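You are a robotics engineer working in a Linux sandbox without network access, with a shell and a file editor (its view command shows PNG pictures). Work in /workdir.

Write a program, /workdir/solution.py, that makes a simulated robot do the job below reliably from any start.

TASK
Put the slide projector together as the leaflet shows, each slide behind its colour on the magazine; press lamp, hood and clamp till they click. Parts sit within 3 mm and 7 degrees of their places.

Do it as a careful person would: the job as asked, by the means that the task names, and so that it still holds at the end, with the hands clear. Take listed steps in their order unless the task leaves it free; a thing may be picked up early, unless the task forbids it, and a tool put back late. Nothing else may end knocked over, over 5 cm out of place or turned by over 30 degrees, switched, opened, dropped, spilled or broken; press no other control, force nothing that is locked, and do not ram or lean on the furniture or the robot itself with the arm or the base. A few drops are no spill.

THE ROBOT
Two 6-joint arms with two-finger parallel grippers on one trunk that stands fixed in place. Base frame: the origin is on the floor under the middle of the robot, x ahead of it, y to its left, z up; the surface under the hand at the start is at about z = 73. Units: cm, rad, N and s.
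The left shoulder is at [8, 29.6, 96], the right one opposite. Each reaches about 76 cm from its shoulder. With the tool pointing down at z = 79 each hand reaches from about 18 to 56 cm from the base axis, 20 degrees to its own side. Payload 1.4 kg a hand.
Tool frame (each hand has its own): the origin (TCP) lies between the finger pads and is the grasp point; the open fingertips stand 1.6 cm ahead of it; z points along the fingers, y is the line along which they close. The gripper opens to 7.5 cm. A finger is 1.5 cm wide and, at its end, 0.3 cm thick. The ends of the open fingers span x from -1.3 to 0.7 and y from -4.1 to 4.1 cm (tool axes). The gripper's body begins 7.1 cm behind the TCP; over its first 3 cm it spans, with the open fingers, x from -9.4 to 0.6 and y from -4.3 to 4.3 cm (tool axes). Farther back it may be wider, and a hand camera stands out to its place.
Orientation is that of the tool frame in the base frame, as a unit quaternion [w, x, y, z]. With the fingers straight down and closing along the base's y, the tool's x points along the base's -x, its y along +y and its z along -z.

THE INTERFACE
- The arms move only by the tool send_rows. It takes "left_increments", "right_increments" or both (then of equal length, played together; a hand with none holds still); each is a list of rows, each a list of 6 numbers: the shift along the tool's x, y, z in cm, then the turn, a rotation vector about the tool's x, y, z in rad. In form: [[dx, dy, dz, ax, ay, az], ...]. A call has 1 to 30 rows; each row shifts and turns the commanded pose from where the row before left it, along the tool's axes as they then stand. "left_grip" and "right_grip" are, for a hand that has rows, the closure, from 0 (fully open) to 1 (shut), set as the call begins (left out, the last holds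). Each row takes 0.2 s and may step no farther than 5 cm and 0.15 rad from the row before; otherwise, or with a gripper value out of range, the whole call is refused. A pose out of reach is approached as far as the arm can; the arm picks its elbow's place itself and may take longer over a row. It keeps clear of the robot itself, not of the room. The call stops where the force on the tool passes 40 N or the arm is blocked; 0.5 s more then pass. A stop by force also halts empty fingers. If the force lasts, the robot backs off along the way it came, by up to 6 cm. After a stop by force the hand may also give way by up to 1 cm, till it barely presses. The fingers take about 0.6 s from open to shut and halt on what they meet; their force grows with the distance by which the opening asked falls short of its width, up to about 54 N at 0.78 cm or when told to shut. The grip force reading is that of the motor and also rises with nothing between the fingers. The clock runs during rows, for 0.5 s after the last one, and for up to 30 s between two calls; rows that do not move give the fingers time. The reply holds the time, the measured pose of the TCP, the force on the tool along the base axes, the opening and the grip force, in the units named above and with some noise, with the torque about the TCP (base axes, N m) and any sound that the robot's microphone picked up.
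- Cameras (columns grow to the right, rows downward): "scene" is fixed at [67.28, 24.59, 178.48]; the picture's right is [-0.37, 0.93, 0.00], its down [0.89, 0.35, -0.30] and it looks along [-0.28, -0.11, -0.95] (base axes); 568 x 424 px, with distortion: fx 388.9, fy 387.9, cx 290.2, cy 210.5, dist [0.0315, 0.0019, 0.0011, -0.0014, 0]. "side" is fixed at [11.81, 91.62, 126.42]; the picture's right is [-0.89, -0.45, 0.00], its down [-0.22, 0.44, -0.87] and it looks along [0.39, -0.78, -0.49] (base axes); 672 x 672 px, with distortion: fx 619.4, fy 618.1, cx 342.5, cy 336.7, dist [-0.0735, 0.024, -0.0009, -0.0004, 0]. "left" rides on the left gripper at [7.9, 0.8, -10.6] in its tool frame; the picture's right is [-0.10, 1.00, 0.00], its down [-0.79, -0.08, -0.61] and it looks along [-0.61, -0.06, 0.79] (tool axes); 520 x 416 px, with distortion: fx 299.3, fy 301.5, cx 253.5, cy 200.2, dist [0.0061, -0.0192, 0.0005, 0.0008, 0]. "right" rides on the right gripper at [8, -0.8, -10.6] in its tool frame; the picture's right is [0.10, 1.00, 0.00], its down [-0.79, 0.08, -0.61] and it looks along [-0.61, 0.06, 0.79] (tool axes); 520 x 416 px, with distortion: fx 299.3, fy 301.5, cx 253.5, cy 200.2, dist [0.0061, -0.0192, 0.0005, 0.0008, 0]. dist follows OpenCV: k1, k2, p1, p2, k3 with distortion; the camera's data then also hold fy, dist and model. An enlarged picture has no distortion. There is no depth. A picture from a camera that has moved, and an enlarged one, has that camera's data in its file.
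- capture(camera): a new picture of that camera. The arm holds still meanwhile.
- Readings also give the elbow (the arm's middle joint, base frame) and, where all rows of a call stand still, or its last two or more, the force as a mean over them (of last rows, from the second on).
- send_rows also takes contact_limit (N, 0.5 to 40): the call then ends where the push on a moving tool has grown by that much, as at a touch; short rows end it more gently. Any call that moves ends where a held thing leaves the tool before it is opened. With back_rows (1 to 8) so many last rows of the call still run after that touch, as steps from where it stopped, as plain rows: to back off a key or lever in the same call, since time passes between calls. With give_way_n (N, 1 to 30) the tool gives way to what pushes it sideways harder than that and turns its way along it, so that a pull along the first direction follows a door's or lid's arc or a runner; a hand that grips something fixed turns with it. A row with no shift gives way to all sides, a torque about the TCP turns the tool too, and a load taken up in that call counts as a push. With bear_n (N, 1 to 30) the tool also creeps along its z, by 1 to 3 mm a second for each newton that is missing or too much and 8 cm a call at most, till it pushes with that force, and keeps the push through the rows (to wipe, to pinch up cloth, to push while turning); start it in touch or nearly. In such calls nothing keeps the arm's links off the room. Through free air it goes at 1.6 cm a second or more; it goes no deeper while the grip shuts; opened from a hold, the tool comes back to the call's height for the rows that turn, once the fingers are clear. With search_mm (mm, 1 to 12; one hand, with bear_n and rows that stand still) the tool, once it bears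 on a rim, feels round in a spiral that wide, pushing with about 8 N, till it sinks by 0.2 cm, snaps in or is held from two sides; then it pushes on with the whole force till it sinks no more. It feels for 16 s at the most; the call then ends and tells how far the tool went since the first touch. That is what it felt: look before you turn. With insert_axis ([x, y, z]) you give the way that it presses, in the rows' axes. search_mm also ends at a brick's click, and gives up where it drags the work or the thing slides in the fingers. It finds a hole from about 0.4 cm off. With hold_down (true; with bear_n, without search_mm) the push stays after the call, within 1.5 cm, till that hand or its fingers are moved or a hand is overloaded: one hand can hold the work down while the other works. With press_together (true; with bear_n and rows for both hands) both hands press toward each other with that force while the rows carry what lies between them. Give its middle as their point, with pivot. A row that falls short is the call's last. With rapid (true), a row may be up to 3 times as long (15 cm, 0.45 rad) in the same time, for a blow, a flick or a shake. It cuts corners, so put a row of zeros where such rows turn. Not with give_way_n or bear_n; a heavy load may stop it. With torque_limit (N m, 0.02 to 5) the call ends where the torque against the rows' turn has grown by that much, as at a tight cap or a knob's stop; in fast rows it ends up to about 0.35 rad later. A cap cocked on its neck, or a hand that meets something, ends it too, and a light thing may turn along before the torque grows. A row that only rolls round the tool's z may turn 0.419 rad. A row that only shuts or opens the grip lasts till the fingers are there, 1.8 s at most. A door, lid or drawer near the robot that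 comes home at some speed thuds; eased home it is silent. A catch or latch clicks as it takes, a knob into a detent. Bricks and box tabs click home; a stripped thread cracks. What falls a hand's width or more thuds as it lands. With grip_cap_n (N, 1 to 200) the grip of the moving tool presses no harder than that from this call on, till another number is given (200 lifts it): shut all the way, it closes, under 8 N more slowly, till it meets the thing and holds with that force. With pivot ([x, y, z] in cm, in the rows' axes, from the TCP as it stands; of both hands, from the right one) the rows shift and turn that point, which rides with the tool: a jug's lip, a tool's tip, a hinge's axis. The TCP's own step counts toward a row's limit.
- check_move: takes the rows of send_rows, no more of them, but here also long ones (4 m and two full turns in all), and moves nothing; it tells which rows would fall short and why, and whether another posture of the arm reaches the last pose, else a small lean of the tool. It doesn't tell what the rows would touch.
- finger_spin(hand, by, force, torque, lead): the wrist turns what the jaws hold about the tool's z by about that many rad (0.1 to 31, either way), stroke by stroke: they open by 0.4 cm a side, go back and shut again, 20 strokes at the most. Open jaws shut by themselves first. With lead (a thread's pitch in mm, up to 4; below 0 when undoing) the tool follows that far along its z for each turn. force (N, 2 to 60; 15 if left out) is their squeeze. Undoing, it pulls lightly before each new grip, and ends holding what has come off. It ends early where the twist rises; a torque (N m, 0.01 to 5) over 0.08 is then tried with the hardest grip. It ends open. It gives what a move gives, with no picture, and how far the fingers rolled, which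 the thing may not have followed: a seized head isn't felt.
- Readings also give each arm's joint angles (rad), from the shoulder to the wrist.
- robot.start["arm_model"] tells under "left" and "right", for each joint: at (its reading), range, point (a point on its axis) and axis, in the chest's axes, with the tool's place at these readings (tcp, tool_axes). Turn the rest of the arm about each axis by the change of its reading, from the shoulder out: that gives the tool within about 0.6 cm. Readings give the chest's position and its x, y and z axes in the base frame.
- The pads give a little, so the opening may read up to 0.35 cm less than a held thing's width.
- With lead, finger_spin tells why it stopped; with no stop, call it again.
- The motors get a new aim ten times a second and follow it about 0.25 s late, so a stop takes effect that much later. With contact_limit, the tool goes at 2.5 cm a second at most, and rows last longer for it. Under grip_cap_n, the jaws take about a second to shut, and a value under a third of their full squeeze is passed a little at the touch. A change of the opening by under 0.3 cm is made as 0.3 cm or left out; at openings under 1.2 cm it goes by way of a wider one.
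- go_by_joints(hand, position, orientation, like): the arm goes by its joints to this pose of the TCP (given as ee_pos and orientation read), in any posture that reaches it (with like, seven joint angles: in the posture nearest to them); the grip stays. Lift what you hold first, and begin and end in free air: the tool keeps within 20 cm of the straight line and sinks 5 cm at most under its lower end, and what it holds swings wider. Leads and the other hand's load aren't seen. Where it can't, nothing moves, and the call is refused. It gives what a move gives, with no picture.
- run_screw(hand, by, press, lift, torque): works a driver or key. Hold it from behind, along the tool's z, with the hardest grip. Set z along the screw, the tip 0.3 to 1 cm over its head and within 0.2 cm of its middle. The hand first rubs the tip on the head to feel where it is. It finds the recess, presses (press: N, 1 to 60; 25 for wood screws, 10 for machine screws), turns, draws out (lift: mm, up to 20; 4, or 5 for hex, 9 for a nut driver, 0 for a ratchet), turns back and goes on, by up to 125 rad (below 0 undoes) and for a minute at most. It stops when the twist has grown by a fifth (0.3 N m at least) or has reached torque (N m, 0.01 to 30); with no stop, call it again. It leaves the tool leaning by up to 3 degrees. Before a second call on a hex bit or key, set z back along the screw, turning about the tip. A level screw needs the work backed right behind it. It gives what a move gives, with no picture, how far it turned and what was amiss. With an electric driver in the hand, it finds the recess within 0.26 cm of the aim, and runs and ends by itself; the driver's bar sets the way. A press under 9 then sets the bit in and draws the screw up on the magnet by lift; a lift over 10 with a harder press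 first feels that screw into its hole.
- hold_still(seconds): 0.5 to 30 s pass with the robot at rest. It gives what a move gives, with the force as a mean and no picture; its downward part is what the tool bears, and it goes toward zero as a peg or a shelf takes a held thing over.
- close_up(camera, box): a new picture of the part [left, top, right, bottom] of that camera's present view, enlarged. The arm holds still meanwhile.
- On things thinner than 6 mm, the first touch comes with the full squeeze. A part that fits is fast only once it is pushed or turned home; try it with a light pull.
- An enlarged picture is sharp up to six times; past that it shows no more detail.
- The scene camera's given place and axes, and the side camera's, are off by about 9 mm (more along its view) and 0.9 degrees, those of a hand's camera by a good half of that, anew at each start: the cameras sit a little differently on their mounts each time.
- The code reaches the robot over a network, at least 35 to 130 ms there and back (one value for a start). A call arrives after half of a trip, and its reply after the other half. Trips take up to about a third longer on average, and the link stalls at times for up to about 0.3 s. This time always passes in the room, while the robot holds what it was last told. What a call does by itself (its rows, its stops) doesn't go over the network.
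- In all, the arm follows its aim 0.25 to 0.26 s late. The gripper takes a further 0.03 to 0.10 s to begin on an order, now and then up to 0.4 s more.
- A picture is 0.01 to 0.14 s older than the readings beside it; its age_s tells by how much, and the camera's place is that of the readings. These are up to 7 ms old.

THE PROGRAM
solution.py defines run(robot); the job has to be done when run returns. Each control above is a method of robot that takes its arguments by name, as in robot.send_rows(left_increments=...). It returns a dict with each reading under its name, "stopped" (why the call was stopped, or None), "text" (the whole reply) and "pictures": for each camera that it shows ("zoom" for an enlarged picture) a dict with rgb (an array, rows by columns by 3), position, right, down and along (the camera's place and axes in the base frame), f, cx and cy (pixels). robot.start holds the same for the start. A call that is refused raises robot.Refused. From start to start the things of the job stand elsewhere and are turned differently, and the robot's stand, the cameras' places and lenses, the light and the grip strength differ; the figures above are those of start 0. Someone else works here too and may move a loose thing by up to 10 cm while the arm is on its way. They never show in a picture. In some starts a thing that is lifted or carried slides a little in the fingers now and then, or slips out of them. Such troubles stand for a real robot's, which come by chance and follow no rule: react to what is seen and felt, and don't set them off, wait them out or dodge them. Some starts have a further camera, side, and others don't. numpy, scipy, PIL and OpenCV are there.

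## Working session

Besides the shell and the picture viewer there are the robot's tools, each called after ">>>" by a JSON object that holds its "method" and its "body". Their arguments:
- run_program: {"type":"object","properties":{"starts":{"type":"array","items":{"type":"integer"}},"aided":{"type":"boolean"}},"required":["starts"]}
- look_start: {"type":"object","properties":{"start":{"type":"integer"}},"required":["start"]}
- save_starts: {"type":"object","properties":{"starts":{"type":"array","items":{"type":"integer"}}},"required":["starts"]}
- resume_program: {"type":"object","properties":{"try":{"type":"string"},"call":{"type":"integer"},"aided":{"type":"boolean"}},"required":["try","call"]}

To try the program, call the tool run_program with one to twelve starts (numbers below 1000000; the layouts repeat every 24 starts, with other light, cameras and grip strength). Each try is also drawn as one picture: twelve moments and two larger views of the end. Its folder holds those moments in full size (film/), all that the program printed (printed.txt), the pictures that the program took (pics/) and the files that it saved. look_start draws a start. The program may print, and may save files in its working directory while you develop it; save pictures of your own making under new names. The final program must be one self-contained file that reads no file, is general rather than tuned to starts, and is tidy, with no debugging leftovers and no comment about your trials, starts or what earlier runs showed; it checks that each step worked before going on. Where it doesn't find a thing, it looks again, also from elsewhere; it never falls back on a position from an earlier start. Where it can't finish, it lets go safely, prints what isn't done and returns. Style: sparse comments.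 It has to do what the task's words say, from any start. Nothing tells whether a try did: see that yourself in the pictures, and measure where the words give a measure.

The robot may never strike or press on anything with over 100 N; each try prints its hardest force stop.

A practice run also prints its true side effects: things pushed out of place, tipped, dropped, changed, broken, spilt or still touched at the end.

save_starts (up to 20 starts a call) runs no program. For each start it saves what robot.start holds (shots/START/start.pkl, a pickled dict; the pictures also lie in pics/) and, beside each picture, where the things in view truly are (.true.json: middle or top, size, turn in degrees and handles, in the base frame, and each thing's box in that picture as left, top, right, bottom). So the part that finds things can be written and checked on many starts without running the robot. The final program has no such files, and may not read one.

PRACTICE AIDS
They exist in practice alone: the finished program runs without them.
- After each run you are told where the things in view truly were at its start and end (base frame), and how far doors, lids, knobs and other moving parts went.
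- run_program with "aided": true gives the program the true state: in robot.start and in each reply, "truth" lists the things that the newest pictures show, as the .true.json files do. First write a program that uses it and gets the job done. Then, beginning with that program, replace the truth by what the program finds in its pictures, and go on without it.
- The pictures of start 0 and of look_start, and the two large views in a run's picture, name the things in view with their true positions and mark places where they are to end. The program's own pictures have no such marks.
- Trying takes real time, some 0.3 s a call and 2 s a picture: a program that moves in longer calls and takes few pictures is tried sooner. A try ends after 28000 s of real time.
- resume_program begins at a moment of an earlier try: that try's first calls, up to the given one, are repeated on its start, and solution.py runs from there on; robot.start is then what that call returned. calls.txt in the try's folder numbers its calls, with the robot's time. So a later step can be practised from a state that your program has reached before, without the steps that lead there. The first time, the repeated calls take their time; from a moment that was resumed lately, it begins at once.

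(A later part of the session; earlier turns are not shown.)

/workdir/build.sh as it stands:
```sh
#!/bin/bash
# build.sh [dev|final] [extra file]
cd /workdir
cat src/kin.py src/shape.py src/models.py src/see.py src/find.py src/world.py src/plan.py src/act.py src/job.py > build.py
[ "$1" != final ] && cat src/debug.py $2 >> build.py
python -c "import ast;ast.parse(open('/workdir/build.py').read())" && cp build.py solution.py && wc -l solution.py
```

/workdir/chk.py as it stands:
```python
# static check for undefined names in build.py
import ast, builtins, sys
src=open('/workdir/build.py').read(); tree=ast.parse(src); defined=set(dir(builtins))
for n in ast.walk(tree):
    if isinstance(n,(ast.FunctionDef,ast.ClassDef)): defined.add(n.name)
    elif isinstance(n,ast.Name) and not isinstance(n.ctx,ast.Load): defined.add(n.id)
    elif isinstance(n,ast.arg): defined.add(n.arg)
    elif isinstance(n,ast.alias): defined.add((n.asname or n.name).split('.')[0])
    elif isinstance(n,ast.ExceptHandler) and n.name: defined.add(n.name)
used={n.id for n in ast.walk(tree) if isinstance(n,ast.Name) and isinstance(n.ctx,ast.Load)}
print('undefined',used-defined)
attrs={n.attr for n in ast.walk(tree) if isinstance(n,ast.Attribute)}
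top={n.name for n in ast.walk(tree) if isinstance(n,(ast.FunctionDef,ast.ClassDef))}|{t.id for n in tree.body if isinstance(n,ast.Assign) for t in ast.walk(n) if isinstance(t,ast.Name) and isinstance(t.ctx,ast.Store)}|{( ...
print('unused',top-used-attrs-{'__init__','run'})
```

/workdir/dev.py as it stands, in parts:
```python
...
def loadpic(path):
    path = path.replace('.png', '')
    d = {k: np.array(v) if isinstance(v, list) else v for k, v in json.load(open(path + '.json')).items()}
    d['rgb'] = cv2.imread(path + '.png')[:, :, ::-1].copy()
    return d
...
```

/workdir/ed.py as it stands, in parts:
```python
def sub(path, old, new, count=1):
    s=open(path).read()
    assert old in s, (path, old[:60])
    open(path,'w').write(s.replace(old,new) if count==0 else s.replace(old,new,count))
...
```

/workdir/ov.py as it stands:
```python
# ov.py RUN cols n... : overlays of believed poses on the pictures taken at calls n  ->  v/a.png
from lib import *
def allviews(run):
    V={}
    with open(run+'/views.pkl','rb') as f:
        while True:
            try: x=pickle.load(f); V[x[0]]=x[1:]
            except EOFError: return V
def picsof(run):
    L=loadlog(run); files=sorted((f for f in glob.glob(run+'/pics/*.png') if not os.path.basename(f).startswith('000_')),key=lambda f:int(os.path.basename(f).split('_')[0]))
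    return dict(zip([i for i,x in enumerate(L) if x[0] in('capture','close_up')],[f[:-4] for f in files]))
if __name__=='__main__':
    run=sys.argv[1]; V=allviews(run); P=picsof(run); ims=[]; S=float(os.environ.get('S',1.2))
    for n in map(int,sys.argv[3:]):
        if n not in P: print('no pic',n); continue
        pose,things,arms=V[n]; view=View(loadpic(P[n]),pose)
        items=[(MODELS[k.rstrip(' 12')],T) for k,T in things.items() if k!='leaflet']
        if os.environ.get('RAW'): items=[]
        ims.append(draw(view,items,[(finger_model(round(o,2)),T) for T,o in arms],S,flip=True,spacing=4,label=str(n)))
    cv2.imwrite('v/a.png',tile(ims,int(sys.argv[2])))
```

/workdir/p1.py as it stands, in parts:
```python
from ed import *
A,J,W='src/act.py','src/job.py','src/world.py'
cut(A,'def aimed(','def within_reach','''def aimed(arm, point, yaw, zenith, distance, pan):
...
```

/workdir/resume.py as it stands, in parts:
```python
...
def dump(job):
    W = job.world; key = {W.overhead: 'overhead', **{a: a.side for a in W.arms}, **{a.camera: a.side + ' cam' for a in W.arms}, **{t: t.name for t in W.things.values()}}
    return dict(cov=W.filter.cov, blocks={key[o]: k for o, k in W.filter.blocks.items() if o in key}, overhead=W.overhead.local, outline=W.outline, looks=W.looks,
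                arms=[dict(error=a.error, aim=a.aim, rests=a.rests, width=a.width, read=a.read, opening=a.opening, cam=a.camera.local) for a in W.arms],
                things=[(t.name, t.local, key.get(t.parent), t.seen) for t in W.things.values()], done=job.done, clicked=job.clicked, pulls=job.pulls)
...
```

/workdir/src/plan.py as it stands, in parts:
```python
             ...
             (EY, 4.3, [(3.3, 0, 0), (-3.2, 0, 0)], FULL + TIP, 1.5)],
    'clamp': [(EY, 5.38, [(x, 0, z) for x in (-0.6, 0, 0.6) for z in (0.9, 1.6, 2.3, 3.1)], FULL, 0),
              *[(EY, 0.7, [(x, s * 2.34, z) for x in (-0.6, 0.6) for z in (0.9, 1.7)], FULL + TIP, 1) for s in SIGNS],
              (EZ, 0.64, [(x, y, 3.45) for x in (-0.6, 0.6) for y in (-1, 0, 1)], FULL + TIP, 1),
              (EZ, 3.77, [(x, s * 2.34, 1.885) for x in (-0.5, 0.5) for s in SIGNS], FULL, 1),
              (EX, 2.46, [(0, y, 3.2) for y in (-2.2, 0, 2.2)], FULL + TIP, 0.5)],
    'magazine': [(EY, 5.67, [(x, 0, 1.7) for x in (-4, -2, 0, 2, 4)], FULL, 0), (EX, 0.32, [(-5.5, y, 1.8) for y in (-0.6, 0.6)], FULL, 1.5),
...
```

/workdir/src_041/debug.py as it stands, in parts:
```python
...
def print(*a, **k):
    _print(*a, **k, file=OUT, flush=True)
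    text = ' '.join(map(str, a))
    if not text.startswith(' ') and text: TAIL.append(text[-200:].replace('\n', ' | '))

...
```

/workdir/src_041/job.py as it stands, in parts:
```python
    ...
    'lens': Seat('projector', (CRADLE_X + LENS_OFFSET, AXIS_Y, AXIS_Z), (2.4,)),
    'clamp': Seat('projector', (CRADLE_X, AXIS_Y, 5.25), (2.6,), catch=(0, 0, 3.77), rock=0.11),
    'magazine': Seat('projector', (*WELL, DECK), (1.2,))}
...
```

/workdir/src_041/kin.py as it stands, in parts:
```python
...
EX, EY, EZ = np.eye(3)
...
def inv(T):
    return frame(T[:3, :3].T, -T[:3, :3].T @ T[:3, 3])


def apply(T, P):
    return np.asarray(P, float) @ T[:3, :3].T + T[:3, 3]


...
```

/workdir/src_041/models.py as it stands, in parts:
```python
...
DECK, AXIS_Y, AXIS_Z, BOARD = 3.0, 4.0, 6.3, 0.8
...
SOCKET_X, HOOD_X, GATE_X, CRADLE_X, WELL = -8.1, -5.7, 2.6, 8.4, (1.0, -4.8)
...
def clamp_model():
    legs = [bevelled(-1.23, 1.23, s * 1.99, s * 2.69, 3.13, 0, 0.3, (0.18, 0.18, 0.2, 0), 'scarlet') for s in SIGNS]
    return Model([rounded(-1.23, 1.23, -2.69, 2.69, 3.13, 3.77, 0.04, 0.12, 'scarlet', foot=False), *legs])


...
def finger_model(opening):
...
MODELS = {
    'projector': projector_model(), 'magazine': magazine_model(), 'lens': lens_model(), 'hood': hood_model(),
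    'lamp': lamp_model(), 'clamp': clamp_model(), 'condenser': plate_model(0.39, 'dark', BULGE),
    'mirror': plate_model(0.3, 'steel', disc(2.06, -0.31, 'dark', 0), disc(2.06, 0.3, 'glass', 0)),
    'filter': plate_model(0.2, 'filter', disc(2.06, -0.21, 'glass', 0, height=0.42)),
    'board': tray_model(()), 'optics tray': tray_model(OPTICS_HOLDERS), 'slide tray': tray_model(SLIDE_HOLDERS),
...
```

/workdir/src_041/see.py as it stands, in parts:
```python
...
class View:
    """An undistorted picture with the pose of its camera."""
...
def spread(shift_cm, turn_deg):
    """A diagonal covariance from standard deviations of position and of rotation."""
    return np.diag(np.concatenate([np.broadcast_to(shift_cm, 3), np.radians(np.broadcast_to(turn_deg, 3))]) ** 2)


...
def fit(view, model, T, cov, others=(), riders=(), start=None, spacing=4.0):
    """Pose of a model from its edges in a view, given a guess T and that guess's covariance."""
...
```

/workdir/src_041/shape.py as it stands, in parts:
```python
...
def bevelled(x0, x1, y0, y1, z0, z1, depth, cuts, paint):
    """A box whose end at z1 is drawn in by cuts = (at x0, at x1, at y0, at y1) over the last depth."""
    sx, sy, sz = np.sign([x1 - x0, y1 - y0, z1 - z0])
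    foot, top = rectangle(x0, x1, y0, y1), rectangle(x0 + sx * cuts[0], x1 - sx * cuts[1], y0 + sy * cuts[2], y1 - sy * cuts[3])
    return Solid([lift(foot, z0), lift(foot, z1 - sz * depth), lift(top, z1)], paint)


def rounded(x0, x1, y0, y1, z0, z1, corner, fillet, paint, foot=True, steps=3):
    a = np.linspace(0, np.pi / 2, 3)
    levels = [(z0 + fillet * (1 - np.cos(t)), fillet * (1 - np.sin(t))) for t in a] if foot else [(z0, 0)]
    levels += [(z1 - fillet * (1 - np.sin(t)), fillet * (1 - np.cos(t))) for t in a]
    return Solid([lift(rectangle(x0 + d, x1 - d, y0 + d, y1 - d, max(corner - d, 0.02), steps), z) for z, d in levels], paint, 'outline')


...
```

```bash
cd /workdir && export OMP_NUM_THREADS=1 OPENBLAS_NUM_THREADS=1 && cat > t48.py <<'E'
# scale bias of part models: free fits against the level of what they lie on
from ov import *
out={}
for run in sys.argv[2:]:
    V=allviews(run); P=picsof(run)
    for n,(pose,th,arms) in V.items():
        if n not in P or pose[2,3]>130: continue
        for name in sys.argv[1].split(','):
            if name not in th or 'projector' not in th: continue
            m=MODELS[name.rstrip(' 12')]; T=th[name]; c=apply(T,m.centre); low=apply(T,m.points)[:,2].min()
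            if low>74.3 or np.linalg.norm(c-pose[:3,3])>30 or np.abs(T[2,:3]).max()<0.995: continue
            tray=[t for t in ('slide tray','optics tray') if t in th and (np.abs(apply(inv(th[t]),c)[:2])<[9,13]).all()]
            if not tray: continue
            Q=apply(inv(pose),c)
            if Q[2]<5 or abs(Q[0]/Q[2])>0.6 or abs(Q[1]/Q[2])>0.5: continue
            view=View(loadpic(P[n]),pose)
            sc=lambda but:[(MODELS[q.rstrip(' 12')],X) for q,X in th.items() if q not in('leaflet',but)]+[(finger_model(round(o,2)),X) for X,o in arms]
            r=fit(view,m,T,spread(0.3,2),sc(name)); r=fit(view,m,r.pose,spread(0.3,2),sc(name))
            if r.count<120 or r.support<0.5: continue
            h=apply(r.pose,m.centre)[2]; true=73.8+ (c[2]-low if name in('lamp','lens') else (m.high.max(0)-m.centre)[np.abs(T[2,:3]).argmax()])
            out.setdefault(name,[]).append(((pose[2,3]-true)/(pose[2,3]-h),np.linalg.norm(Q),r.support,run,n))
pickle.dump(out,open('v/scale_%s.pkl'%sys.argv[1][:4],'wb'))
for name,L in out.items():
    A=np.array([l[:3] for l in L]); near=A[:,1]<19
    print(name,len(A),'near',np.percentile(A[near,0],[20,50,80]).round(3) if near.any() else '','far',np.percentile(A[~near,0],[20,50,80]).round(3),'support',np.median(A[:,2]).round(2))
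E
(python t48.py clamp,lamp runs/039_* runs/040_* runs/041_* > v/o1.txt & python t48.py lens,hood,magazine runs/040_* runs/041_* > v/o2.txt; wait); cat v/o1.txt v/o2.txt
```

```text
clamp 49 near [0.972 0.976 0.984] far [0.973 0.979 0.982] support 0.58
lamp 22 near [0.996 1.    1.002] far [0.995 0.999 1.002] support 0.68
hood 43 near [1.009 1.016 1.055] far [1.    1.002 1.007] support 0.79
magazine 89 near [1.004 1.005 1.006] far [1.003 1.005 1.007] support 0.65
lens 22 near [1.015 1.018 1.021] far [1.005 1.009 1.015] support 0.67
```

```bash
cd /workdir && export OMP_NUM_THREADS=1 OPENBLAS_NUM_THREADS=1 && python - <<'E'
from ed import *
sub('src/models.py','''bevelled(-1.23, 1.23, s * 1.99, s * 2.69, 3.13, 0,''','''bevelled(-1.2, 1.2, s * 1.95, s * 2.63, 3.05, 0,''')
sub('src/models.py','''rounded(-1.23, 1.23, -2.69, 2.69, 3.13, 3.77,''','''rounded(-1.2, 1.2, -2.63, 2.63, 3.05, 3.68,''')
sub('src/plan.py','''(EY, 5.38, [(x, 0, z) for x in (-0.6, 0, 0.6) for z in (0.9, 1.6, 2.3, 3.1)]''','''(EY, 5.26, [(x, 0, z) for x in (-0.6, 0, 0.6) for z in (0.9, 1.6, 2.3, 3.0)]''')
sub('src/plan.py','''(EY, 0.7, [(x, s * 2.34, z)''','''(EY, 0.68, [(x, s * 2.29, z)''')
sub('src/plan.py','''(EZ, 0.64, [(x, y, 3.45)''','''(EZ, 0.63, [(x, y, 3.365)''')
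sub('src/plan.py','''(EZ, 3.77, [(x, s * 2.34, 1.885)''','''(EZ, 3.68, [(x, s * 2.29, 1.84)''')
sub('src/plan.py','''(EX, 2.46, [(0, y, 3.2) for y in (-2.2, 0, 2.2)]''','''(EX, 2.4, [(0, y, 3.1) for y in (-2.15, 0, 2.15)]''')
sub('src/job.py','''(CRADLE_X, AXIS_Y, 5.25), (2.6,), catch=(0, 0, 3.77)''','''(CRADLE_X, AXIS_Y, 5.32), (2.6,), catch=(0, 0, 3.68)''')
E
python t48.py clamp runs/039_* runs/040_* runs/041_*; bash all24.sh t4.py > v/t4_after2.txt; diff <(sed 's/ [0-9]*s$//' v/t4_after.txt | sort -n) <(sed 's/ [0-9]*s$//' v/t4_after2.txt | sort -n)
```

```text
clamp 55 near [1.001 1.003 1.013] far [1.    1.005 1.008] support 0.59
1c1
< 0 x=40 pull [-11.   0.] L w=0.8 c=0.3 tilt=22 |  lamp*!5.4 clam*3.8
---
> 0 x=40 pull [-11.   0.] L w=0.8 c=0.3 tilt=22 |  lamp*!5.4 clam*3.7
4,6c4,6
< 3 x=41 pull [-9.  2.] L w=0.8 c=0.3 tilt=23 |  lamp*!4.4 clam*8.8
< 4 x=46 pull [-8. -2.] L w=0.8 c=0.6 tilt=38 |  lamp*!4.4 hood3.5 clam*11.7
< 5 x=48 pull [-11.  -2.] L w=0.8 c=1.0 tilt=45 |  lamp*!4.9 hood*~14.2 clam*5.4
---
> 3 x=41 pull [-9.  2.] L w=0.8 c=0.3 tilt=23 |  lamp*!4.4 clam*8.9
> 4 x=46 pull [-8. -2.] L w=0.8 c=0.6 tilt=38 |  lamp*!4.4 hood3.5 clam*11.1
> 5 x=48 pull [-11.  -2.] L w=0.8 c=1.0 tilt=45 |  lamp*!4.9 hood*~14.2 clam*5.1
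8c8
< 7 x=50 pull [-6.  4.] R w=0.8 c=0.9 tilt=46 |  lamp*!4.5 clam*10.4
---
> 7 x=50 pull [-6.  4.] R w=0.8 c=0.9 tilt=46 |  lamp*!4.5 clam*10.5
10,12c10,12
< 9 x=41 pull [-8. -4.] L w=0.8 c=0.3 tilt=15 |  clam*5.4
< 10 x=40 pull [-11.  -4.] L w=0.8 c=0.3 tilt=22 |  lamp*!5.5 cond*4.5 clam*6.4
< 11 x=43 pull [-8.  2.] R w=0.8 c=0.3 tilt=23 |  lamp*!4.5 clam*6.1
---
> 9 x=41 pull [-8. -4.] L w=0.8 c=0.3 tilt=15 |  clam*5.5
> 10 x=40 pull [-11.  -4.] L w=0.8 c=0.3 tilt=22 |  lamp*!5.5 cond*4.5 clam*6.1
> 11 x=43 pull [-8.  2.] R w=0.8 c=0.3 tilt=23 |  lamp*!4.5 clam*6.2
19,22c19,22
< 18 x=43 pull [-11.   0.] L w=0.8 c=0.4 tilt=30 |  cond*5.3 hood~8.4 lens!4.0 clam*8.2
< 19 x=48   lamp*!6.2 hood*4.0 clam*5.2
< 20 x=48 pull [-7. -2.] R w=0.8 c=0.3 tilt=22 |  lamp*!4.6 cond*3.5 clam*8.7
< 21 x=44 pull [-7.  0.] R w=0.8 c=0.5 tilt=30 |  lamp*!8.1 hood~5.1 clam*9.1
---
> 18 x=43 pull [-11.   0.] L w=0.8 c=0.4 tilt=30 |  cond*5.3 hood~8.4 lens!4.0 clam*7.5
> 19 x=48   lamp*!6.2 hood*4.0 clam*5.3
> 20 x=48 pull [-7. -2.] R w=0.8 c=0.3 tilt=22 |  lamp*!4.6 cond*3.5 clam*8.6
> 21 x=44 pull [-7.  0.] R w=0.8 c=0.5 tilt=30 |  lamp*!8.1 hood~5.1 clam*9.5
```

```bash
cd /workdir && ./build.sh dev && python chk.py; rm -rf src_042; cp -r src src_042; df -h /workdir | tail -1
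```

```text
2740 solution.py
undefined set()
unused {'__getitem__', '__getattr__'}
/dev/vda        252G  7.7G   74G  10% /
```

>>> {"method": "run_program", "body": {"starts": [1058,1042,1016,1025,1091,1094,1032,1061,1029,1087]}}

```text
start 1058: the program ran to its end; ended at 1271 s after 643 calls; force stops 0; side effects: none; picture: runs/047_start1058/film.png
truly, at the start (base frame, cm): slide projector middle [46.5, -2.1, 77.8], turned -92.0 degrees; lamp mirror middle [33.0, 31.9, 76.3], turned -89.0 degrees; condenser middle [44.6, 26.5, 76.3], turned 40.0 degrees; heat filter middle [33.4, 16.9, 76.3], turned -89.0 degrees; condenser middle [39.4, 22.8, 76.3], turned -172.0 degrees; projection lens middle [53.8, -29.6, 76.3], turned -94.0 degrees; slide magazine middle [43.5, -33.1, 75.1], turned -94.0 degrees; green slide middle [33.6, -32.0, 76.3], turned -94.0 degrees; red slide middle [34.3, -23.0, 76.3], turned -94.0 degrees; white slide middle [32.9, -41.0, 76.3], turned -94.0 degrees; blue slide middle [33.4, -35.0, 76.3], turned -94.0 degrees; yellow slide middle [33.8, -29.0, 76.3], turned -94.0 degrees; purple slide middle [33.1, -38.0, 76.3], turned -94.0 degrees; orange slide middle [34.1, -26.0, 76.3], turned -94.0 degrees; projector lamp middle [30.0, 4.7, 74.1], turned -95.0 degrees; lamp hood middle [57.6, 25.6, 78.1], turned 0.0 degrees
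truly, at the end (base frame, cm): slide projector middle [46.5, -2.1, 77.8], turned -92.0 degrees; lamp mirror middle [51.0, 8.7, 79.3], turned -92.0 degrees; condenser middle [50.7, 2.7, 79.3], turned 87.0 degrees; heat filter middle [50.7, 0.5, 79.3], turned -92.0 degrees; condenser middle [50.5, -1.7, 79.3], turned -93.0 degrees; projection lens middle [50.1, -11.3, 79.3], turned -92.0 degrees; slide magazine middle [41.7, -3.7, 77.3], turned -92.0 degrees; green slide middle [41.9, 1.5, 78.9], turned -92.0 degrees; red slide middle [41.8, 0.1, 78.9], turned -92.0 degrees; white slide middle [41.8, -1.5, 78.9], turned -92.0 degrees; blue slide middle [41.7, -3.0, 78.9], turned -92.0 degrees; yellow slide middle [41.7, -4.4, 78.9], turned -92.0 degrees; purple slide middle [41.6, -6.0, 78.9], turned -92.0 degrees; orange slide middle [41.5, -7.4, 78.9], turned -91.0 degrees; projector lamp middle [50.9, 5.8, 79.0], turned -9.0 degrees; lamp hood middle [50.8, 3.5, 80.3], turned -92.0 degrees
The projector is put together.
cpu 104 calls 643

start 1042: the program ran to its end; ended at 1424 s after 726 calls; force stops 0; side effects: none; picture: runs/047_start1042/film.png
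truly, at the start (base frame, cm): slide projector middle [51.1, 13.3, 77.8], turned -88.0 degrees; lamp mirror middle [39.0, 47.5, 76.3], turned -90.0 degrees; condenser middle [41.1, 50.0, 76.3], turned 94.0 degrees; heat filter middle [39.0, 32.5, 76.3], turned -90.0 degrees; condenser middle [54.2, 54.2, 73.7], turned 122.0 degrees; projection lens middle [62.4, -10.4, 76.0], turned -170.0 degrees; slide magazine middle [49.7, -19.1, 75.1], turned -95.0 degrees; green slide middle [39.8, -18.1, 76.3], turned -95.0 degrees; red slide middle [40.5, -9.1, 76.3], turned -95.0 degrees; white slide middle [39.1, -27.0, 76.3], turned -95.0 degrees; blue slide middle [39.5, -21.0, 76.3], turned -95.0 degrees; yellow slide middle [40.0, -15.1, 76.3], turned -95.0 degrees; purple slide middle [39.3, -24.0, 76.3], turned -95.0 degrees; orange slide middle [40.2, -12.1, 76.3], turned -95.0 degrees; projector lamp middle [52.2, 35.4, 74.9], turned 146.0 degrees; lamp hood middle [62.9, 41.2, 78.1], turned 19.0 degrees
truly, at the end (base frame, cm): slide projector middle [46.1, 9.1, 77.8], turned -84.0 degrees; lamp mirror middle [48.9, 20.5, 79.3], turned -84.0 degrees; condenser middle [49.5, 14.5, 79.3], turned 96.0 degrees; heat filter middle [49.8, 12.3, 79.3], turned -84.0 degrees; condenser middle [50.0, 10.1, 79.3], turned 96.0 degrees; projection lens middle [62.4, -10.4, 76.0], turned -170.0 degrees; slide magazine middle [49.7, -19.1, 75.1], turned -95.0 degrees; green slide middle [39.8, -18.1, 76.3], turned -95.0 degrees; red slide middle [40.5, -9.1, 76.3], turned -95.0 degrees; white slide middle [39.1, -27.0, 76.3], turned -95.0 degrees; blue slide middle [39.5, -21.0, 76.3], turned -95.0 degrees; yellow slide middle [40.0, -15.1, 76.3], turned -95.0 degrees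; purple slide middle [39.3, -24.0, 76.3], turned -95.0 degrees; orange slide middle [40.2, -12.1, 76.3], turned -95.0 degrees; projector lamp middle [49.2, 17.6, 79.0], turned 155.0 degrees; lamp hood middle [56.9, 24.2, 77.6], turned -38.0 degrees
the hood slipped out of the fingers
found hood[49.8 26.3 76.9] missing []
shove hood F=0.0 [49.8 27.  77.4] to [51.7 27.  77.4] by -1
found hood[52.  26.9 77.5] missing []
shove hood F=0.0 [51.9 27.6 77.3] to [55.8 27.2 77.3] by -3
found hood[55.5 26.1 76.9] missing []
shove hood F=0.0 [55.7 26.5 77.3] to [58.5 25.7 77.3] by -2
found hood[57.1 24.3 76.5] missing []
the hood could not be fitted
Not done: hood, lens, clamp, magazine, red, orange, yellow, green, blue, purple, white
cpu 163 calls 726

start 1016: the program ran to its end; ended at 1243 s after 629 calls; force stops 0; side effects: none; picture: runs/047_start1016/film.png
truly, at the start (base frame, cm): slide projector middle [47.2, -3.9, 77.8], turned -93.0 degrees; lamp mirror middle [34.1, 33.7, 76.3], turned -89.0 degrees; condenser middle [33.1, 28.8, 76.3], turned 153.0 degrees; heat filter middle [34.3, 18.7, 76.3], turned -89.0 degrees; condenser middle [42.8, 26.6, 76.3], turned -166.0 degrees; projection lens middle [63.3, -22.3, 75.2], turned -88.0 degrees; slide magazine middle [45.0, -32.3, 75.1], turned -88.0 degrees; green slide middle [35.0, -32.3, 76.3], turned -88.0 degrees; red slide middle [34.7, -23.3, 76.3], turned -88.0 degrees; white slide middle [35.3, -41.3, 76.3], turned -88.0 degrees; blue slide middle [35.1, -35.3, 76.3], turned -88.0 degrees; yellow slide middle [34.9, -29.3, 76.3], turned -88.0 degrees; purple slide middle [35.2, -38.3, 76.3], turned -88.0 degrees; orange slide middle [34.8, -26.3, 76.3], turned -88.0 degrees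; projector lamp middle [36.3, 13.7, 74.4], turned 19.0 degrees; lamp hood middle [58.2, 27.0, 78.1], turned 156.0 degrees
truly, at the end (base frame, cm): slide projector middle [47.2, -3.9, 77.8], turned -93.0 degrees; lamp mirror middle [51.7, 6.9, 79.3], turned -93.0 degrees; condenser middle [51.3, -3.5, 79.3], turned 87.0 degrees; heat filter middle [51.3, -1.3, 79.3], turned -93.0 degrees; condenser middle [51.4, 0.9, 79.3], turned -92.0 degrees; projection lens middle [50.8, -13.1, 79.3], turned -93.0 degrees; slide magazine middle [42.4, -5.4, 77.3], turned -93.0 degrees; green slide middle [42.6, -0.1, 78.9], turned -93.0 degrees; red slide middle [42.6, -1.6, 78.9], turned -93.0 degrees; white slide middle [42.5, -3.1, 78.9], turned -93.0 degrees; blue slide middle [42.4, -4.6, 78.9], turned -93.0 degrees; yellow slide middle [42.4, -6.1, 78.9], turned -93.0 degrees; purple slide middle [42.2, -7.7, 78.9], turned -93.0 degrees; orange slide middle [42.2, -9.1, 78.9], turned -93.0 degrees; projector lamp middle [51.6, 4.0, 79.0], turned -83.0 degrees; lamp hood middle [51.5, 1.7, 80.3], turned -93.0 degrees
the hood slipped out of the fingers
found hood[56.1 33.5 77.4] missing []
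shove hood F=0.0 [56.1 33.5 77.5] to [55.6 37.  77.5] by 5
found hood[56.  35.4 77.4] missing []
shove hood F=0.0 [56.  35.4 77.5] to [54.9 40.6 77.5] by 7
found missing ['hood']
The projector is put together.
cpu 107 calls 629

start 1025: the program ran to its end; ended at 1133 s after 577 calls; force stops 0; side effects: none; picture: runs/047_start1025/film.png
truly, at the start (base frame, cm): slide projector middle [53.3, 8.3, 77.8], turned -93.0 degrees; lamp mirror middle [37.8, 48.1, 76.3], turned -88.0 degrees; condenser middle [51.9, 49.9, 76.3], turned 55.0 degrees; heat filter middle [38.3, 33.1, 76.3], turned -88.0 degrees; condenser middle [53.6, 37.4, 76.3], turned 118.0 degrees; projection lens middle [59.0, -14.1, 76.3], turned -90.0 degrees; slide magazine middle [49.0, -18.3, 75.1], turned -90.0 degrees; green slide middle [39.0, -18.0, 76.3], turned -90.0 degrees; red slide middle [39.0, -9.0, 76.3], turned -90.0 degrees; white slide middle [39.0, -27.0, 76.3], turned -90.0 degrees; blue slide middle [39.0, -21.0, 76.3], turned -90.0 degrees; yellow slide middle [39.0, -15.0, 76.3], turned -90.0 degrees; purple slide middle [39.0, -24.0, 76.3], turned -90.0 degrees; orange slide middle [39.0, -12.0, 76.3], turned -90.0 degrees; projector lamp middle [35.5, 27.2, 74.1], turned -97.0 degrees; lamp hood middle [64.8, 43.2, 78.0], turned 9.0 degrees
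truly, at the end (base frame, cm): slide projector middle [47.2, 7.4, 77.8], turned -95.0 degrees; lamp mirror middle [52.0, 18.1, 79.3], turned -94.0 degrees; condenser middle [51.2, 7.7, 79.3], turned 85.0 degrees; heat filter middle [51.4, 9.9, 79.3], turned -95.0 degrees; condenser middle [51.6, 12.1, 79.3], turned 85.0 degrees; projection lens middle [50.4, -1.9, 79.3], turned -95.0 degrees; slide magazine middle [42.2, 6.1, 77.3], turned -95.0 degrees; green slide middle [42.7, 11.4, 78.9], turned -95.0 degrees; red slide middle [42.6, 9.8, 78.9], turned -95.0 degrees; white slide middle [42.5, 8.4, 78.9], turned -95.0 degrees; blue slide middle [42.3, 6.9, 78.9], turned -95.0 degrees; yellow slide middle [42.2, 5.4, 78.9], turned -95.0 degrees; purple slide middle [42.1, 3.9, 78.9], turned -95.0 degrees; orange slide middle [42.0, 2.3, 78.9], turned -95.0 degrees; projector lamp middle [51.8, 15.2, 79.0], turned 8.0 degrees; lamp hood middle [51.6, 12.9, 80.3], turned -95.0 degrees
The projector is put together.
cpu 97 calls 577

start 1091: the program ran to its end; ended at 1175 s after 595 calls; force stops 0; side effects: none; picture: runs/047_start1091/film.png
truly, at the start (base frame, cm): slide projector middle [51.0, 4.7, 77.8], turned 174.0 degrees; lamp mirror middle [38.7, 38.9, 76.3], turned -92.0 degrees; condenser middle [48.3, 32.3, 76.3], turned -74.0 degrees; heat filter middle [38.3, 23.9, 76.3], turned -92.0 degrees; condenser middle [47.0, 37.6, 76.3], turned -113.0 degrees; projection lens middle [57.5, -23.3, 76.3], turned -91.0 degrees; slide magazine middle [47.4, -27.4, 75.1], turned -91.0 degrees; green slide middle [37.4, -26.9, 76.3], turned -91.0 degrees; red slide middle [37.6, -17.9, 76.3], turned -91.0 degrees; white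 slide middle [37.3, -35.9, 76.3], turned -91.0 degrees; blue slide middle [37.4, -29.9, 76.3], turned -91.0 degrees; yellow slide middle [37.5, -23.9, 76.3], turned -91.0 degrees; purple slide middle [37.3, -32.9, 76.3], turned -91.0 degrees; orange slide middle [37.5, -20.9, 76.3], turned -91.0 degrees; projector lamp middle [50.4, 22.4, 74.9], turned 106.0 degrees; lamp hood middle [64.5, 30.7, 78.1], turned 163.0 degrees
truly, at the end (base frame, cm): slide projector middle [45.2, 6.3, 77.8], turned 175.0 degrees; lamp mirror middle [55.8, 1.3, 79.3], turned 175.0 degrees; condenser middle [45.4, 2.3, 79.3], turned -5.0 degrees; heat filter middle [47.6, 2.1, 79.3], turned 175.0 degrees; condenser middle [49.8, 1.9, 79.3], turned 175.0 degrees; projection lens middle [35.9, 3.2, 79.3], turned 175.0 degrees; slide magazine middle [43.9, 11.3, 77.3], turned 175.0 degrees; green slide middle [49.2, 10.8, 78.9], turned -5.0 degrees; red slide middle [47.6, 10.9, 78.9], turned -5.0 degrees; white slide middle [46.1, 11.1, 78.9], turned -5.0 degrees; blue slide middle [44.7, 11.2, 78.9], turned -5.0 degrees; yellow slide middle [43.1, 11.3, 78.9], turned -5.0 degrees; purple slide middle [41.7, 11.5, 78.9], turned -5.0 degrees; orange slide middle [40.2, 11.6, 78.9], turned -5.0 degrees; projector lamp middle [52.9, 1.6, 79.0], turned -157.0 degrees; lamp hood middle [50.6, 1.8, 80.3], turned 174.0 degrees
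The projector is put together.
cpu 94 calls 595

start 1094: the program ran to its end; ended at 1399 s after 662 calls; force stops 0; side effects: none; picture: runs/047_start1094/film.png
truly, at the start (base frame, cm): slide projector middle [54.0, 0.5, 77.8], turned -4.0 degrees; lamp mirror middle [44.4, 40.1, 76.3], turned -90.0 degrees; condenser middle [43.8, 37.4, 75.8], turned -102.0 degrees; heat filter middle [44.3, 25.0, 76.3], turned -90.0 degrees; condenser middle [53.6, 39.1, 76.3], turned -60.0 degrees; projection lens middle [64.9, -17.8, 76.0], turned -164.0 degrees; slide magazine middle [52.8, -27.8, 75.1], turned -91.0 degrees; green slide middle [42.8, -27.4, 76.3], turned -91.0 degrees; red slide middle [42.9, -18.4, 76.3], turned -91.0 degrees; white slide middle [42.7, -36.4, 76.3], turned -91.0 degrees; blue slide middle [42.8, -30.4, 76.3], turned -91.0 degrees; yellow slide middle [42.9, -24.4, 76.3], turned -91.0 degrees; purple slide middle [42.8, -33.4, 76.3], turned -91.0 degrees; orange slide middle [42.9, -21.4, 76.3], turned -91.0 degrees; projector lamp middle [46.3, 21.7, 74.9], turned -135.0 degrees; lamp hood middle [61.0, 22.0, 78.1], turned -130.0 degrees
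truly, at the end (base frame, cm): slide projector middle [50.5, -2.4, 77.8], turned -4.0 degrees; lamp mirror middle [39.8, 2.3, 79.3], turned -4.0 degrees; condenser middle [50.2, 1.6, 79.3], turned 176.0 degrees; heat filter middle [48.0, 1.8, 79.3], turned -4.0 degrees; condenser middle [45.8, 1.9, 79.3], turned -4.0 degrees; projection lens middle [59.8, 0.9, 79.3], turned -4.0 degrees; slide magazine middle [51.9, -7.4, 77.3], turned -4.0 degrees; green slide middle [46.6, -7.0, 78.9], turned -4.0 degrees; red slide middle [48.1, -7.1, 78.9], turned -4.0 degrees; white slide middle [49.6, -7.2, 78.9], turned -4.0 degrees; blue slide middle [51.1, -7.3, 78.9], turned -4.0 degrees; yellow slide middle [52.6, -7.4, 78.9], turned -4.0 degrees; purple slide middle [54.1, -7.5, 78.9], turned -4.0 degrees; orange slide middle [55.5, -7.7, 78.9], turned -4.0 degrees; projector lamp middle [42.7, 2.1, 79.0], turned -113.0 degrees; lamp hood middle [45.0, 2.0, 80.3], turned -4.0 degrees
The projector is put together.
cpu 137 calls 662

start 1032: the program ran to its end; ended at 1306 s after 661 calls; force stops 0; side effects: none; picture: runs/047_start1032/film.png
truly, at the start (base frame, cm): slide projector middle [50.6, 14.5, 77.8], turned -94.0 degrees; lamp mirror middle [39.3, 53.4, 76.3], turned -93.0 degrees; condenser middle [49.9, 51.7, 76.3], turned 49.0 degrees; heat filter middle [38.6, 38.4, 76.3], turned -93.0 degrees; condenser middle [44.2, 51.8, 76.3], turned 1.0 degrees; projection lens middle [57.4, -8.5, 76.3], turned -91.0 degrees; slide magazine middle [47.4, -12.6, 75.1], turned -91.0 degrees; green slide middle [37.4, -12.2, 76.3], turned -91.0 degrees; red slide middle [37.5, -3.2, 76.3], turned -91.0 degrees; white slide middle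 [37.3, -21.2, 76.3], turned -91.0 degrees; blue slide middle [37.4, -15.2, 76.3], turned -91.0 degrees; yellow slide middle [37.5, -9.2, 76.3], turned -91.0 degrees; purple slide middle [37.4, -18.2, 76.3], turned -91.0 degrees; orange slide middle [37.5, -6.2, 76.3], turned -91.0 degrees; projector lamp middle [61.5, 29.6, 74.1], turned 106.0 degrees; lamp hood middle [58.4, 47.9, 78.1], turned -93.0 degrees
truly, at the end (base frame, cm): slide projector middle [41.4, 13.8, 77.8], turned -92.0 degrees; lamp mirror middle [45.9, 24.6, 79.3], turned -93.0 degrees; condenser middle [45.5, 18.6, 79.3], turned 88.0 degrees; heat filter middle [45.5, 16.4, 79.3], turned -92.0 degrees; condenser middle [45.4, 14.2, 79.3], turned -92.0 degrees; projection lens middle [45.0, 4.6, 79.3], turned -93.0 degrees; slide magazine middle [36.6, 12.2, 77.3], turned -92.0 degrees; green slide middle [36.8, 17.5, 78.9], turned -92.0 degrees; red slide middle [36.8, 16.0, 78.9], turned -92.0 degrees; white slide middle [36.7, 14.5, 78.9], turned -92.0 degrees; blue slide middle [36.6, 13.0, 78.9], turned -92.0 degrees; yellow slide middle [36.5, 11.5, 78.9], turned -92.0 degrees; purple slide middle [36.5, 10.0, 78.9], turned -93.0 degrees; orange slide middle [36.4, 8.5, 78.9], turned -93.0 degrees; projector lamp middle [45.7, 21.7, 79.0], turned 63.0 degrees; lamp hood middle [45.6, 19.4, 80.3], turned -93.0 degrees
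the condenser 2 slipped out of the fingers
found condenser 2[43.7 51.7 76.3] missing []
the clamp slipped out of the fingers
found clamp[ 46.  -27.1  74.1] missing []
The projector is put together.
cpu 118 calls 661

start 1061: the program ran to its end; ended at 1413 s after 707 calls; force stops 0; side effects: none; picture: runs/047_start1061/film.png
truly, at the start (base frame, cm): slide projector middle [59.3, 7.2, 77.8], turned -89.0 degrees; lamp mirror middle [49.0, 42.5, 76.3], turned -90.0 degrees; condenser middle [56.6, 34.1, 76.3], turned -4.0 degrees; heat filter middle [49.0, 27.5, 76.3], turned -90.0 degrees; condenser middle [49.2, 49.8, 73.7], turned -56.0 degrees; projection lens middle [67.8, -17.7, 76.3], turned -91.0 degrees; slide magazine middle [57.8, -21.8, 75.1], turned -91.0 degrees; green slide middle [47.8, -21.4, 76.3], turned -91.0 degrees; red slide middle [47.9, -12.4, 76.3], turned -91.0 degrees; white slide middle [47.7, -30.4, 76.3], turned -91.0 degrees; blue slide middle [47.8, -24.4, 76.3], turned -91.0 degrees; yellow slide middle [47.8, -18.4, 76.3], turned -91.0 degrees; purple slide middle [47.7, -27.4, 76.3], turned -91.0 degrees; orange slide middle [47.9, -15.4, 76.3], turned -91.0 degrees; projector lamp middle [56.0, 26.9, 74.9], turned 98.0 degrees; lamp hood middle [76.1, 38.3, 78.0], turned -128.0 degrees
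truly, at the end (base frame, cm): slide projector middle [49.1, 5.2, 77.8], turned -82.0 degrees; lamp mirror middle [51.6, 16.6, 79.3], turned -82.0 degrees; condenser middle [52.3, 10.7, 79.3], turned -82.0 degrees; heat filter middle [52.7, 8.5, 79.3], turned -83.0 degrees; condenser middle [52.9, 6.3, 79.3], turned 97.0 degrees; projection lens middle [54.2, -3.2, 79.3], turned -82.0 degrees; slide magazine middle [44.6, 2.8, 77.3], turned -82.0 degrees; green slide middle [43.9, 8.0, 78.9], turned -82.0 degrees; red slide middle [44.1, 6.5, 78.9], turned -82.0 degrees; white slide middle [44.3, 5.1, 78.9], turned -82.0 degrees; blue slide middle [44.5, 3.6, 78.9], turned -82.0 degrees; yellow slide middle [44.7, 2.1, 78.9], turned -82.0 degrees; purple slide middle [44.9, 0.6, 78.9], turned -82.0 degrees; orange slide middle [45.1, -0.8, 78.9], turned -82.0 degrees; projector lamp middle [51.9, 13.8, 79.0], turned 177.0 degrees; lamp hood middle [52.2, 11.5, 80.3], turned -82.0 degrees
the projector is not where it was
found projector[56.9  8.5 77.8] missing []
The projector is put together.
cpu 121 calls 707

start 1029: the program ran to its end; ended at 1238 s after 612 calls; force stops 0; side effects: none; picture: runs/047_start1029/film.png
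truly, at the start (base frame, cm): slide projector middle [51.2, 1.1, 77.8], turned -97.0 degrees; lamp mirror middle [39.9, 38.4, 76.3], turned -94.0 degrees; condenser middle [46.2, 37.9, 76.3], turned -6.0 degrees; heat filter middle [38.8, 23.4, 76.3], turned -94.0 degrees; condenser middle [46.6, 27.6, 76.3], turned 137.0 degrees; projection lens middle [58.0, -23.7, 76.3], turned -90.0 degrees; slide magazine middle [48.1, -27.9, 75.1], turned -90.0 degrees; green slide middle [38.1, -27.7, 76.3], turned -90.0 degrees; red slide middle [38.1, -18.7, 76.3], turned -90.0 degrees; white slide middle [38.1, -36.7, 76.3], turned -90.0 degrees; blue slide middle [38.1, -30.7, 76.3], turned -90.0 degrees; yellow slide middle [38.1, -24.7, 76.3], turned -90.0 degrees; purple slide middle [38.1, -33.7, 76.3], turned -90.0 degrees; orange slide middle [38.1, -21.7, 76.3], turned -90.0 degrees; projector lamp middle [54.3, 23.9, 74.9], turned 124.0 degrees; lamp hood middle [62.0, 28.5, 78.1], turned -103.0 degrees
truly, at the end (base frame, cm): slide projector middle [44.8, 1.0, 77.8], turned -92.0 degrees; lamp mirror middle [49.2, 11.8, 79.3], turned -92.0 degrees; condenser middle [48.8, 1.4, 79.3], turned -92.0 degrees; heat filter middle [48.8, 3.6, 79.3], turned -92.0 degrees; condenser middle [48.9, 5.8, 79.3], turned 88.0 degrees; projection lens middle [48.4, -8.2, 79.3], turned -92.0 degrees; slide magazine middle [39.9, -0.6, 77.3], turned -92.0 degrees; green slide middle [40.1, 4.7, 78.9], turned -92.0 degrees; red slide middle [40.1, 3.2, 78.9], turned -92.0 degrees; white slide middle [40.0, 1.7, 78.9], turned -92.0 degrees; blue slide middle [40.0, 0.2, 78.9], turned -92.0 degrees; yellow slide middle [39.9, -1.3, 78.9], turned -92.0 degrees; purple slide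 middle [39.9, -2.8, 78.9], turned -92.0 degrees; orange slide middle [39.8, -4.3, 78.9], turned -92.0 degrees; projector lamp middle [49.1, 8.9, 79.0], turned 174.0 degrees; lamp hood middle [49.0, 6.6, 80.3], turned -92.0 degrees
shove hood F=0.0 [62.7 27.7 78.1] to [60.4 20.3 78.1] by -5
found hood[61.  20.3 78.3] missing []
The projector is put together.
cpu 103 calls 612

start 1087: the program ran to its end; ended at 1341 s after 653 calls; force stops 0; side effects: none; picture: runs/047_start1087/film.png
truly, at the start (base frame, cm): slide projector middle [55.7, 4.2, 77.8], turned -29.0 degrees; lamp mirror middle [45.1, 42.4, 76.3], turned -92.0 degrees; condenser middle [55.6, 42.6, 76.3], turned -33.0 degrees; heat filter middle [44.5, 27.4, 76.3], turned -92.0 degrees; condenser middle [53.0, 36.5, 76.3], turned -115.0 degrees; projection lens middle [63.6, -18.9, 76.3], turned -89.0 degrees; slide magazine middle [54.5, -20.7, 75.1], turned 89.0 degrees; green slide middle [43.7, -23.1, 76.3], turned -89.0 degrees; red slide middle [43.6, -14.1, 76.3], turned -89.0 degrees; white slide middle [43.9, -32.1, 76.3], turned -89.0 degrees; blue slide middle [43.8, -26.1, 76.3], turned -89.0 degrees; yellow slide middle [43.7, -20.1, 76.3], turned -89.0 degrees; purple slide middle [43.8, -29.1, 76.3], turned -89.0 degrees; orange slide middle [43.7, -17.1, 76.3], turned -89.0 degrees; projector lamp middle [50.1, 29.5, 74.9], turned 33.0 degrees; lamp hood middle [69.3, 36.7, 78.1], turned -28.0 degrees
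truly, at the end (base frame, cm): slide projector middle [51.8, 7.7, 77.8], turned -31.0 degrees; lamp mirror middle [44.4, 16.8, 79.3], turned -31.0 degrees; condenser middle [53.3, 11.5, 79.3], turned -31.0 degrees; heat filter middle [51.4, 12.5, 79.3], turned -31.0 degrees; condenser middle [49.5, 13.8, 79.3], turned -31.0 degrees; projection lens middle [61.6, 6.5, 79.3], turned -31.0 degrees; slide magazine middle [50.7, 2.7, 77.3], turned -31.0 degrees; green slide middle [46.2, 5.4, 78.9], turned -31.0 degrees; red slide middle [47.5, 4.7, 78.9], turned -31.0 degrees; white slide middle [48.8, 3.8, 78.9], turned -31.0 degrees; blue slide middle [50.1, 3.1, 78.9], turned -31.0 degrees; yellow slide middle [51.3, 2.3, 78.9], turned -31.0 degrees; purple slide middle [52.7, 1.5, 78.9], turned -31.0 degrees; orange slide middle [53.9, 0.8, 78.9], turned -31.0 degrees; projector lamp middle [46.9, 15.3, 79.0], turned 120.0 degrees; lamp hood middle [48.8, 14.1, 80.3], turned -31.0 degrees
The projector is put together.
cpu 111 calls 653
```

```bash
cd /workdir; for s in 1042 1016; do grep -B14 -A3 'hood slipped' runs/047_start$s/trace.txt | sed 's/  */ /g; s/ [a-z ]*[?!]* [0-9.]*\/[0-9]*\/c[0-9]* d=[0-9.,]*;//g' | cut -c1-260; echo; done
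```

```text
 #257 t=568.6 l n=12 [57.97, 39.01, 87.61] F[-3.0, -0.6, -1.4] op=4.03/0.1 
 @258 *hood 0.78/286/c0 d=0.03,0.1
 plan_pick L g=17 w=2.90 cost=0.19 skew=0 tilts 22>22 0.0s
 close_on (call 258)
 #259 t=572.8 l n=16 [58.17, 39.56, 85.18] F[1.0, 0.2, 0.1] op=3.72/0.0 
 @260 *hood 0.77/290/c0 d=0.02,0.0
 #261 t=577.7 l n=20 [58.7, 39.7, 82.63] F[-0.2, 0.5, -0.1] op=3.72/0.0 
 #262 t=579.7 l n=2 [58.58, 39.62, 82.59] F[-1.5, -0.6, -0.2] op=2.96/31.3 
 #263 t=581.1 l n=4 [58.32, 39.67, 84.39] F[3.2, -0.1, -1.0] op=2.96/31.1 
 #264 t=583.4 l n=8 [58.23, 39.47, 93.63] F[-4.2, 0.4, -2.4] op=2.96/31.4 
 @265 *hood 0.69/288/c2 d=0.24,0.5
 plan_place L g=0 w=2.96 cost=0.23 skew=0 tilts 0>22 0.0s
 set_in (call 265)
 #266 t=587.5 l n=23 [54.8, 30.33, 94.36] F[-0.6, -0.5, -0.4] op=0.02/0.1 stopped in row 12 (left hand): the held thing left the tool; the commanded pose is now the measured one stopped in row 12 (left hand): the held thing left the tool; the commanded pose is
the hood slipped out of the fingers
 #267 t=592.0 l n=19 [13.99, 60.38, 101.35] F[-0.3, 0.3, 0.3] op=0.02/0.0 
 #268 t=596.7 r n=20 [14.55, -59.0, 101.49] F[-0.9, -0.3, 0.5] op=7.5/0.0 
 stock @275

 in_seat False [ 26.28 2.15 111.72] [-31.37 9.6 0.85]
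 plan_pick L g=221 w=2.90 cost=3.70 skew=0 tilts 15>15 via [51. 32. 73.8] up [0. 0. 1.] 0.4s
 approach (call 181)
 plan_pick L g=221 w=2.90 cost=3.70 skew=0 tilts 15>15 via [51. 32. 73.8] up [0. 0. 1.] 0.3s
 #182 t=382.9 l n=12 [55.42, 28.31, 87.45] F[3.4, 0.3, 0.6] op=4.03/0.1 
 @183 *hood 0.78/320/c1 d=0.02,0.1
 plan_pick L g=221 w=2.90 cost=3.19 skew=0 tilts 15>15 via [51. 32. 73.8] up [0. 0. 1.] 0.3s
 close_on (call 183)
 #184 t=387.3 l n=16 [55.57, 28.35, 85.13] F[0.8, 0.0, 0.8] op=3.73/0.2 
 @185 *hood 0.78/361/c2 d=0.05,0.1
 #186 t=392.4 l n=21 [56.03, 28.04, 82.51] F[-1.4, 0.0, -0.5] op=3.73/0.0 
 #187 t=393.8 l n=2 [56.03, 28.05, 82.51] F[0.7, 0.8, 0.8] op=2.98/26.2 
 #188 t=395.2 l n=4 [55.9, 28.06, 84.26] F[-2.4, 0.4, -2.6] op=2.98/26.6 
 #189 t=398.1 l n=8 [55.49, 28.05, 93.85] F[-2.8, 0.4, -1.0] op=0.0/30.8 stopped in row 8 (left hand): the held thing left the tool; the commanded pose is now the measured one stopped in row 8 (left hand): the held thing left the tool; the commanded pose is no
the hood slipped out of the fingers
 #190 t=402.7 l n=20 [14.25, 59.51, 100.84] F[0.3, 0.8, 1.2] op=0.0/30.4 
 #191 t=407.3 r n=20 [13.77, -59.21, 100.91] F[0.1, -1.8, 0.5] op=7.5/0.1 
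 stock @196
```

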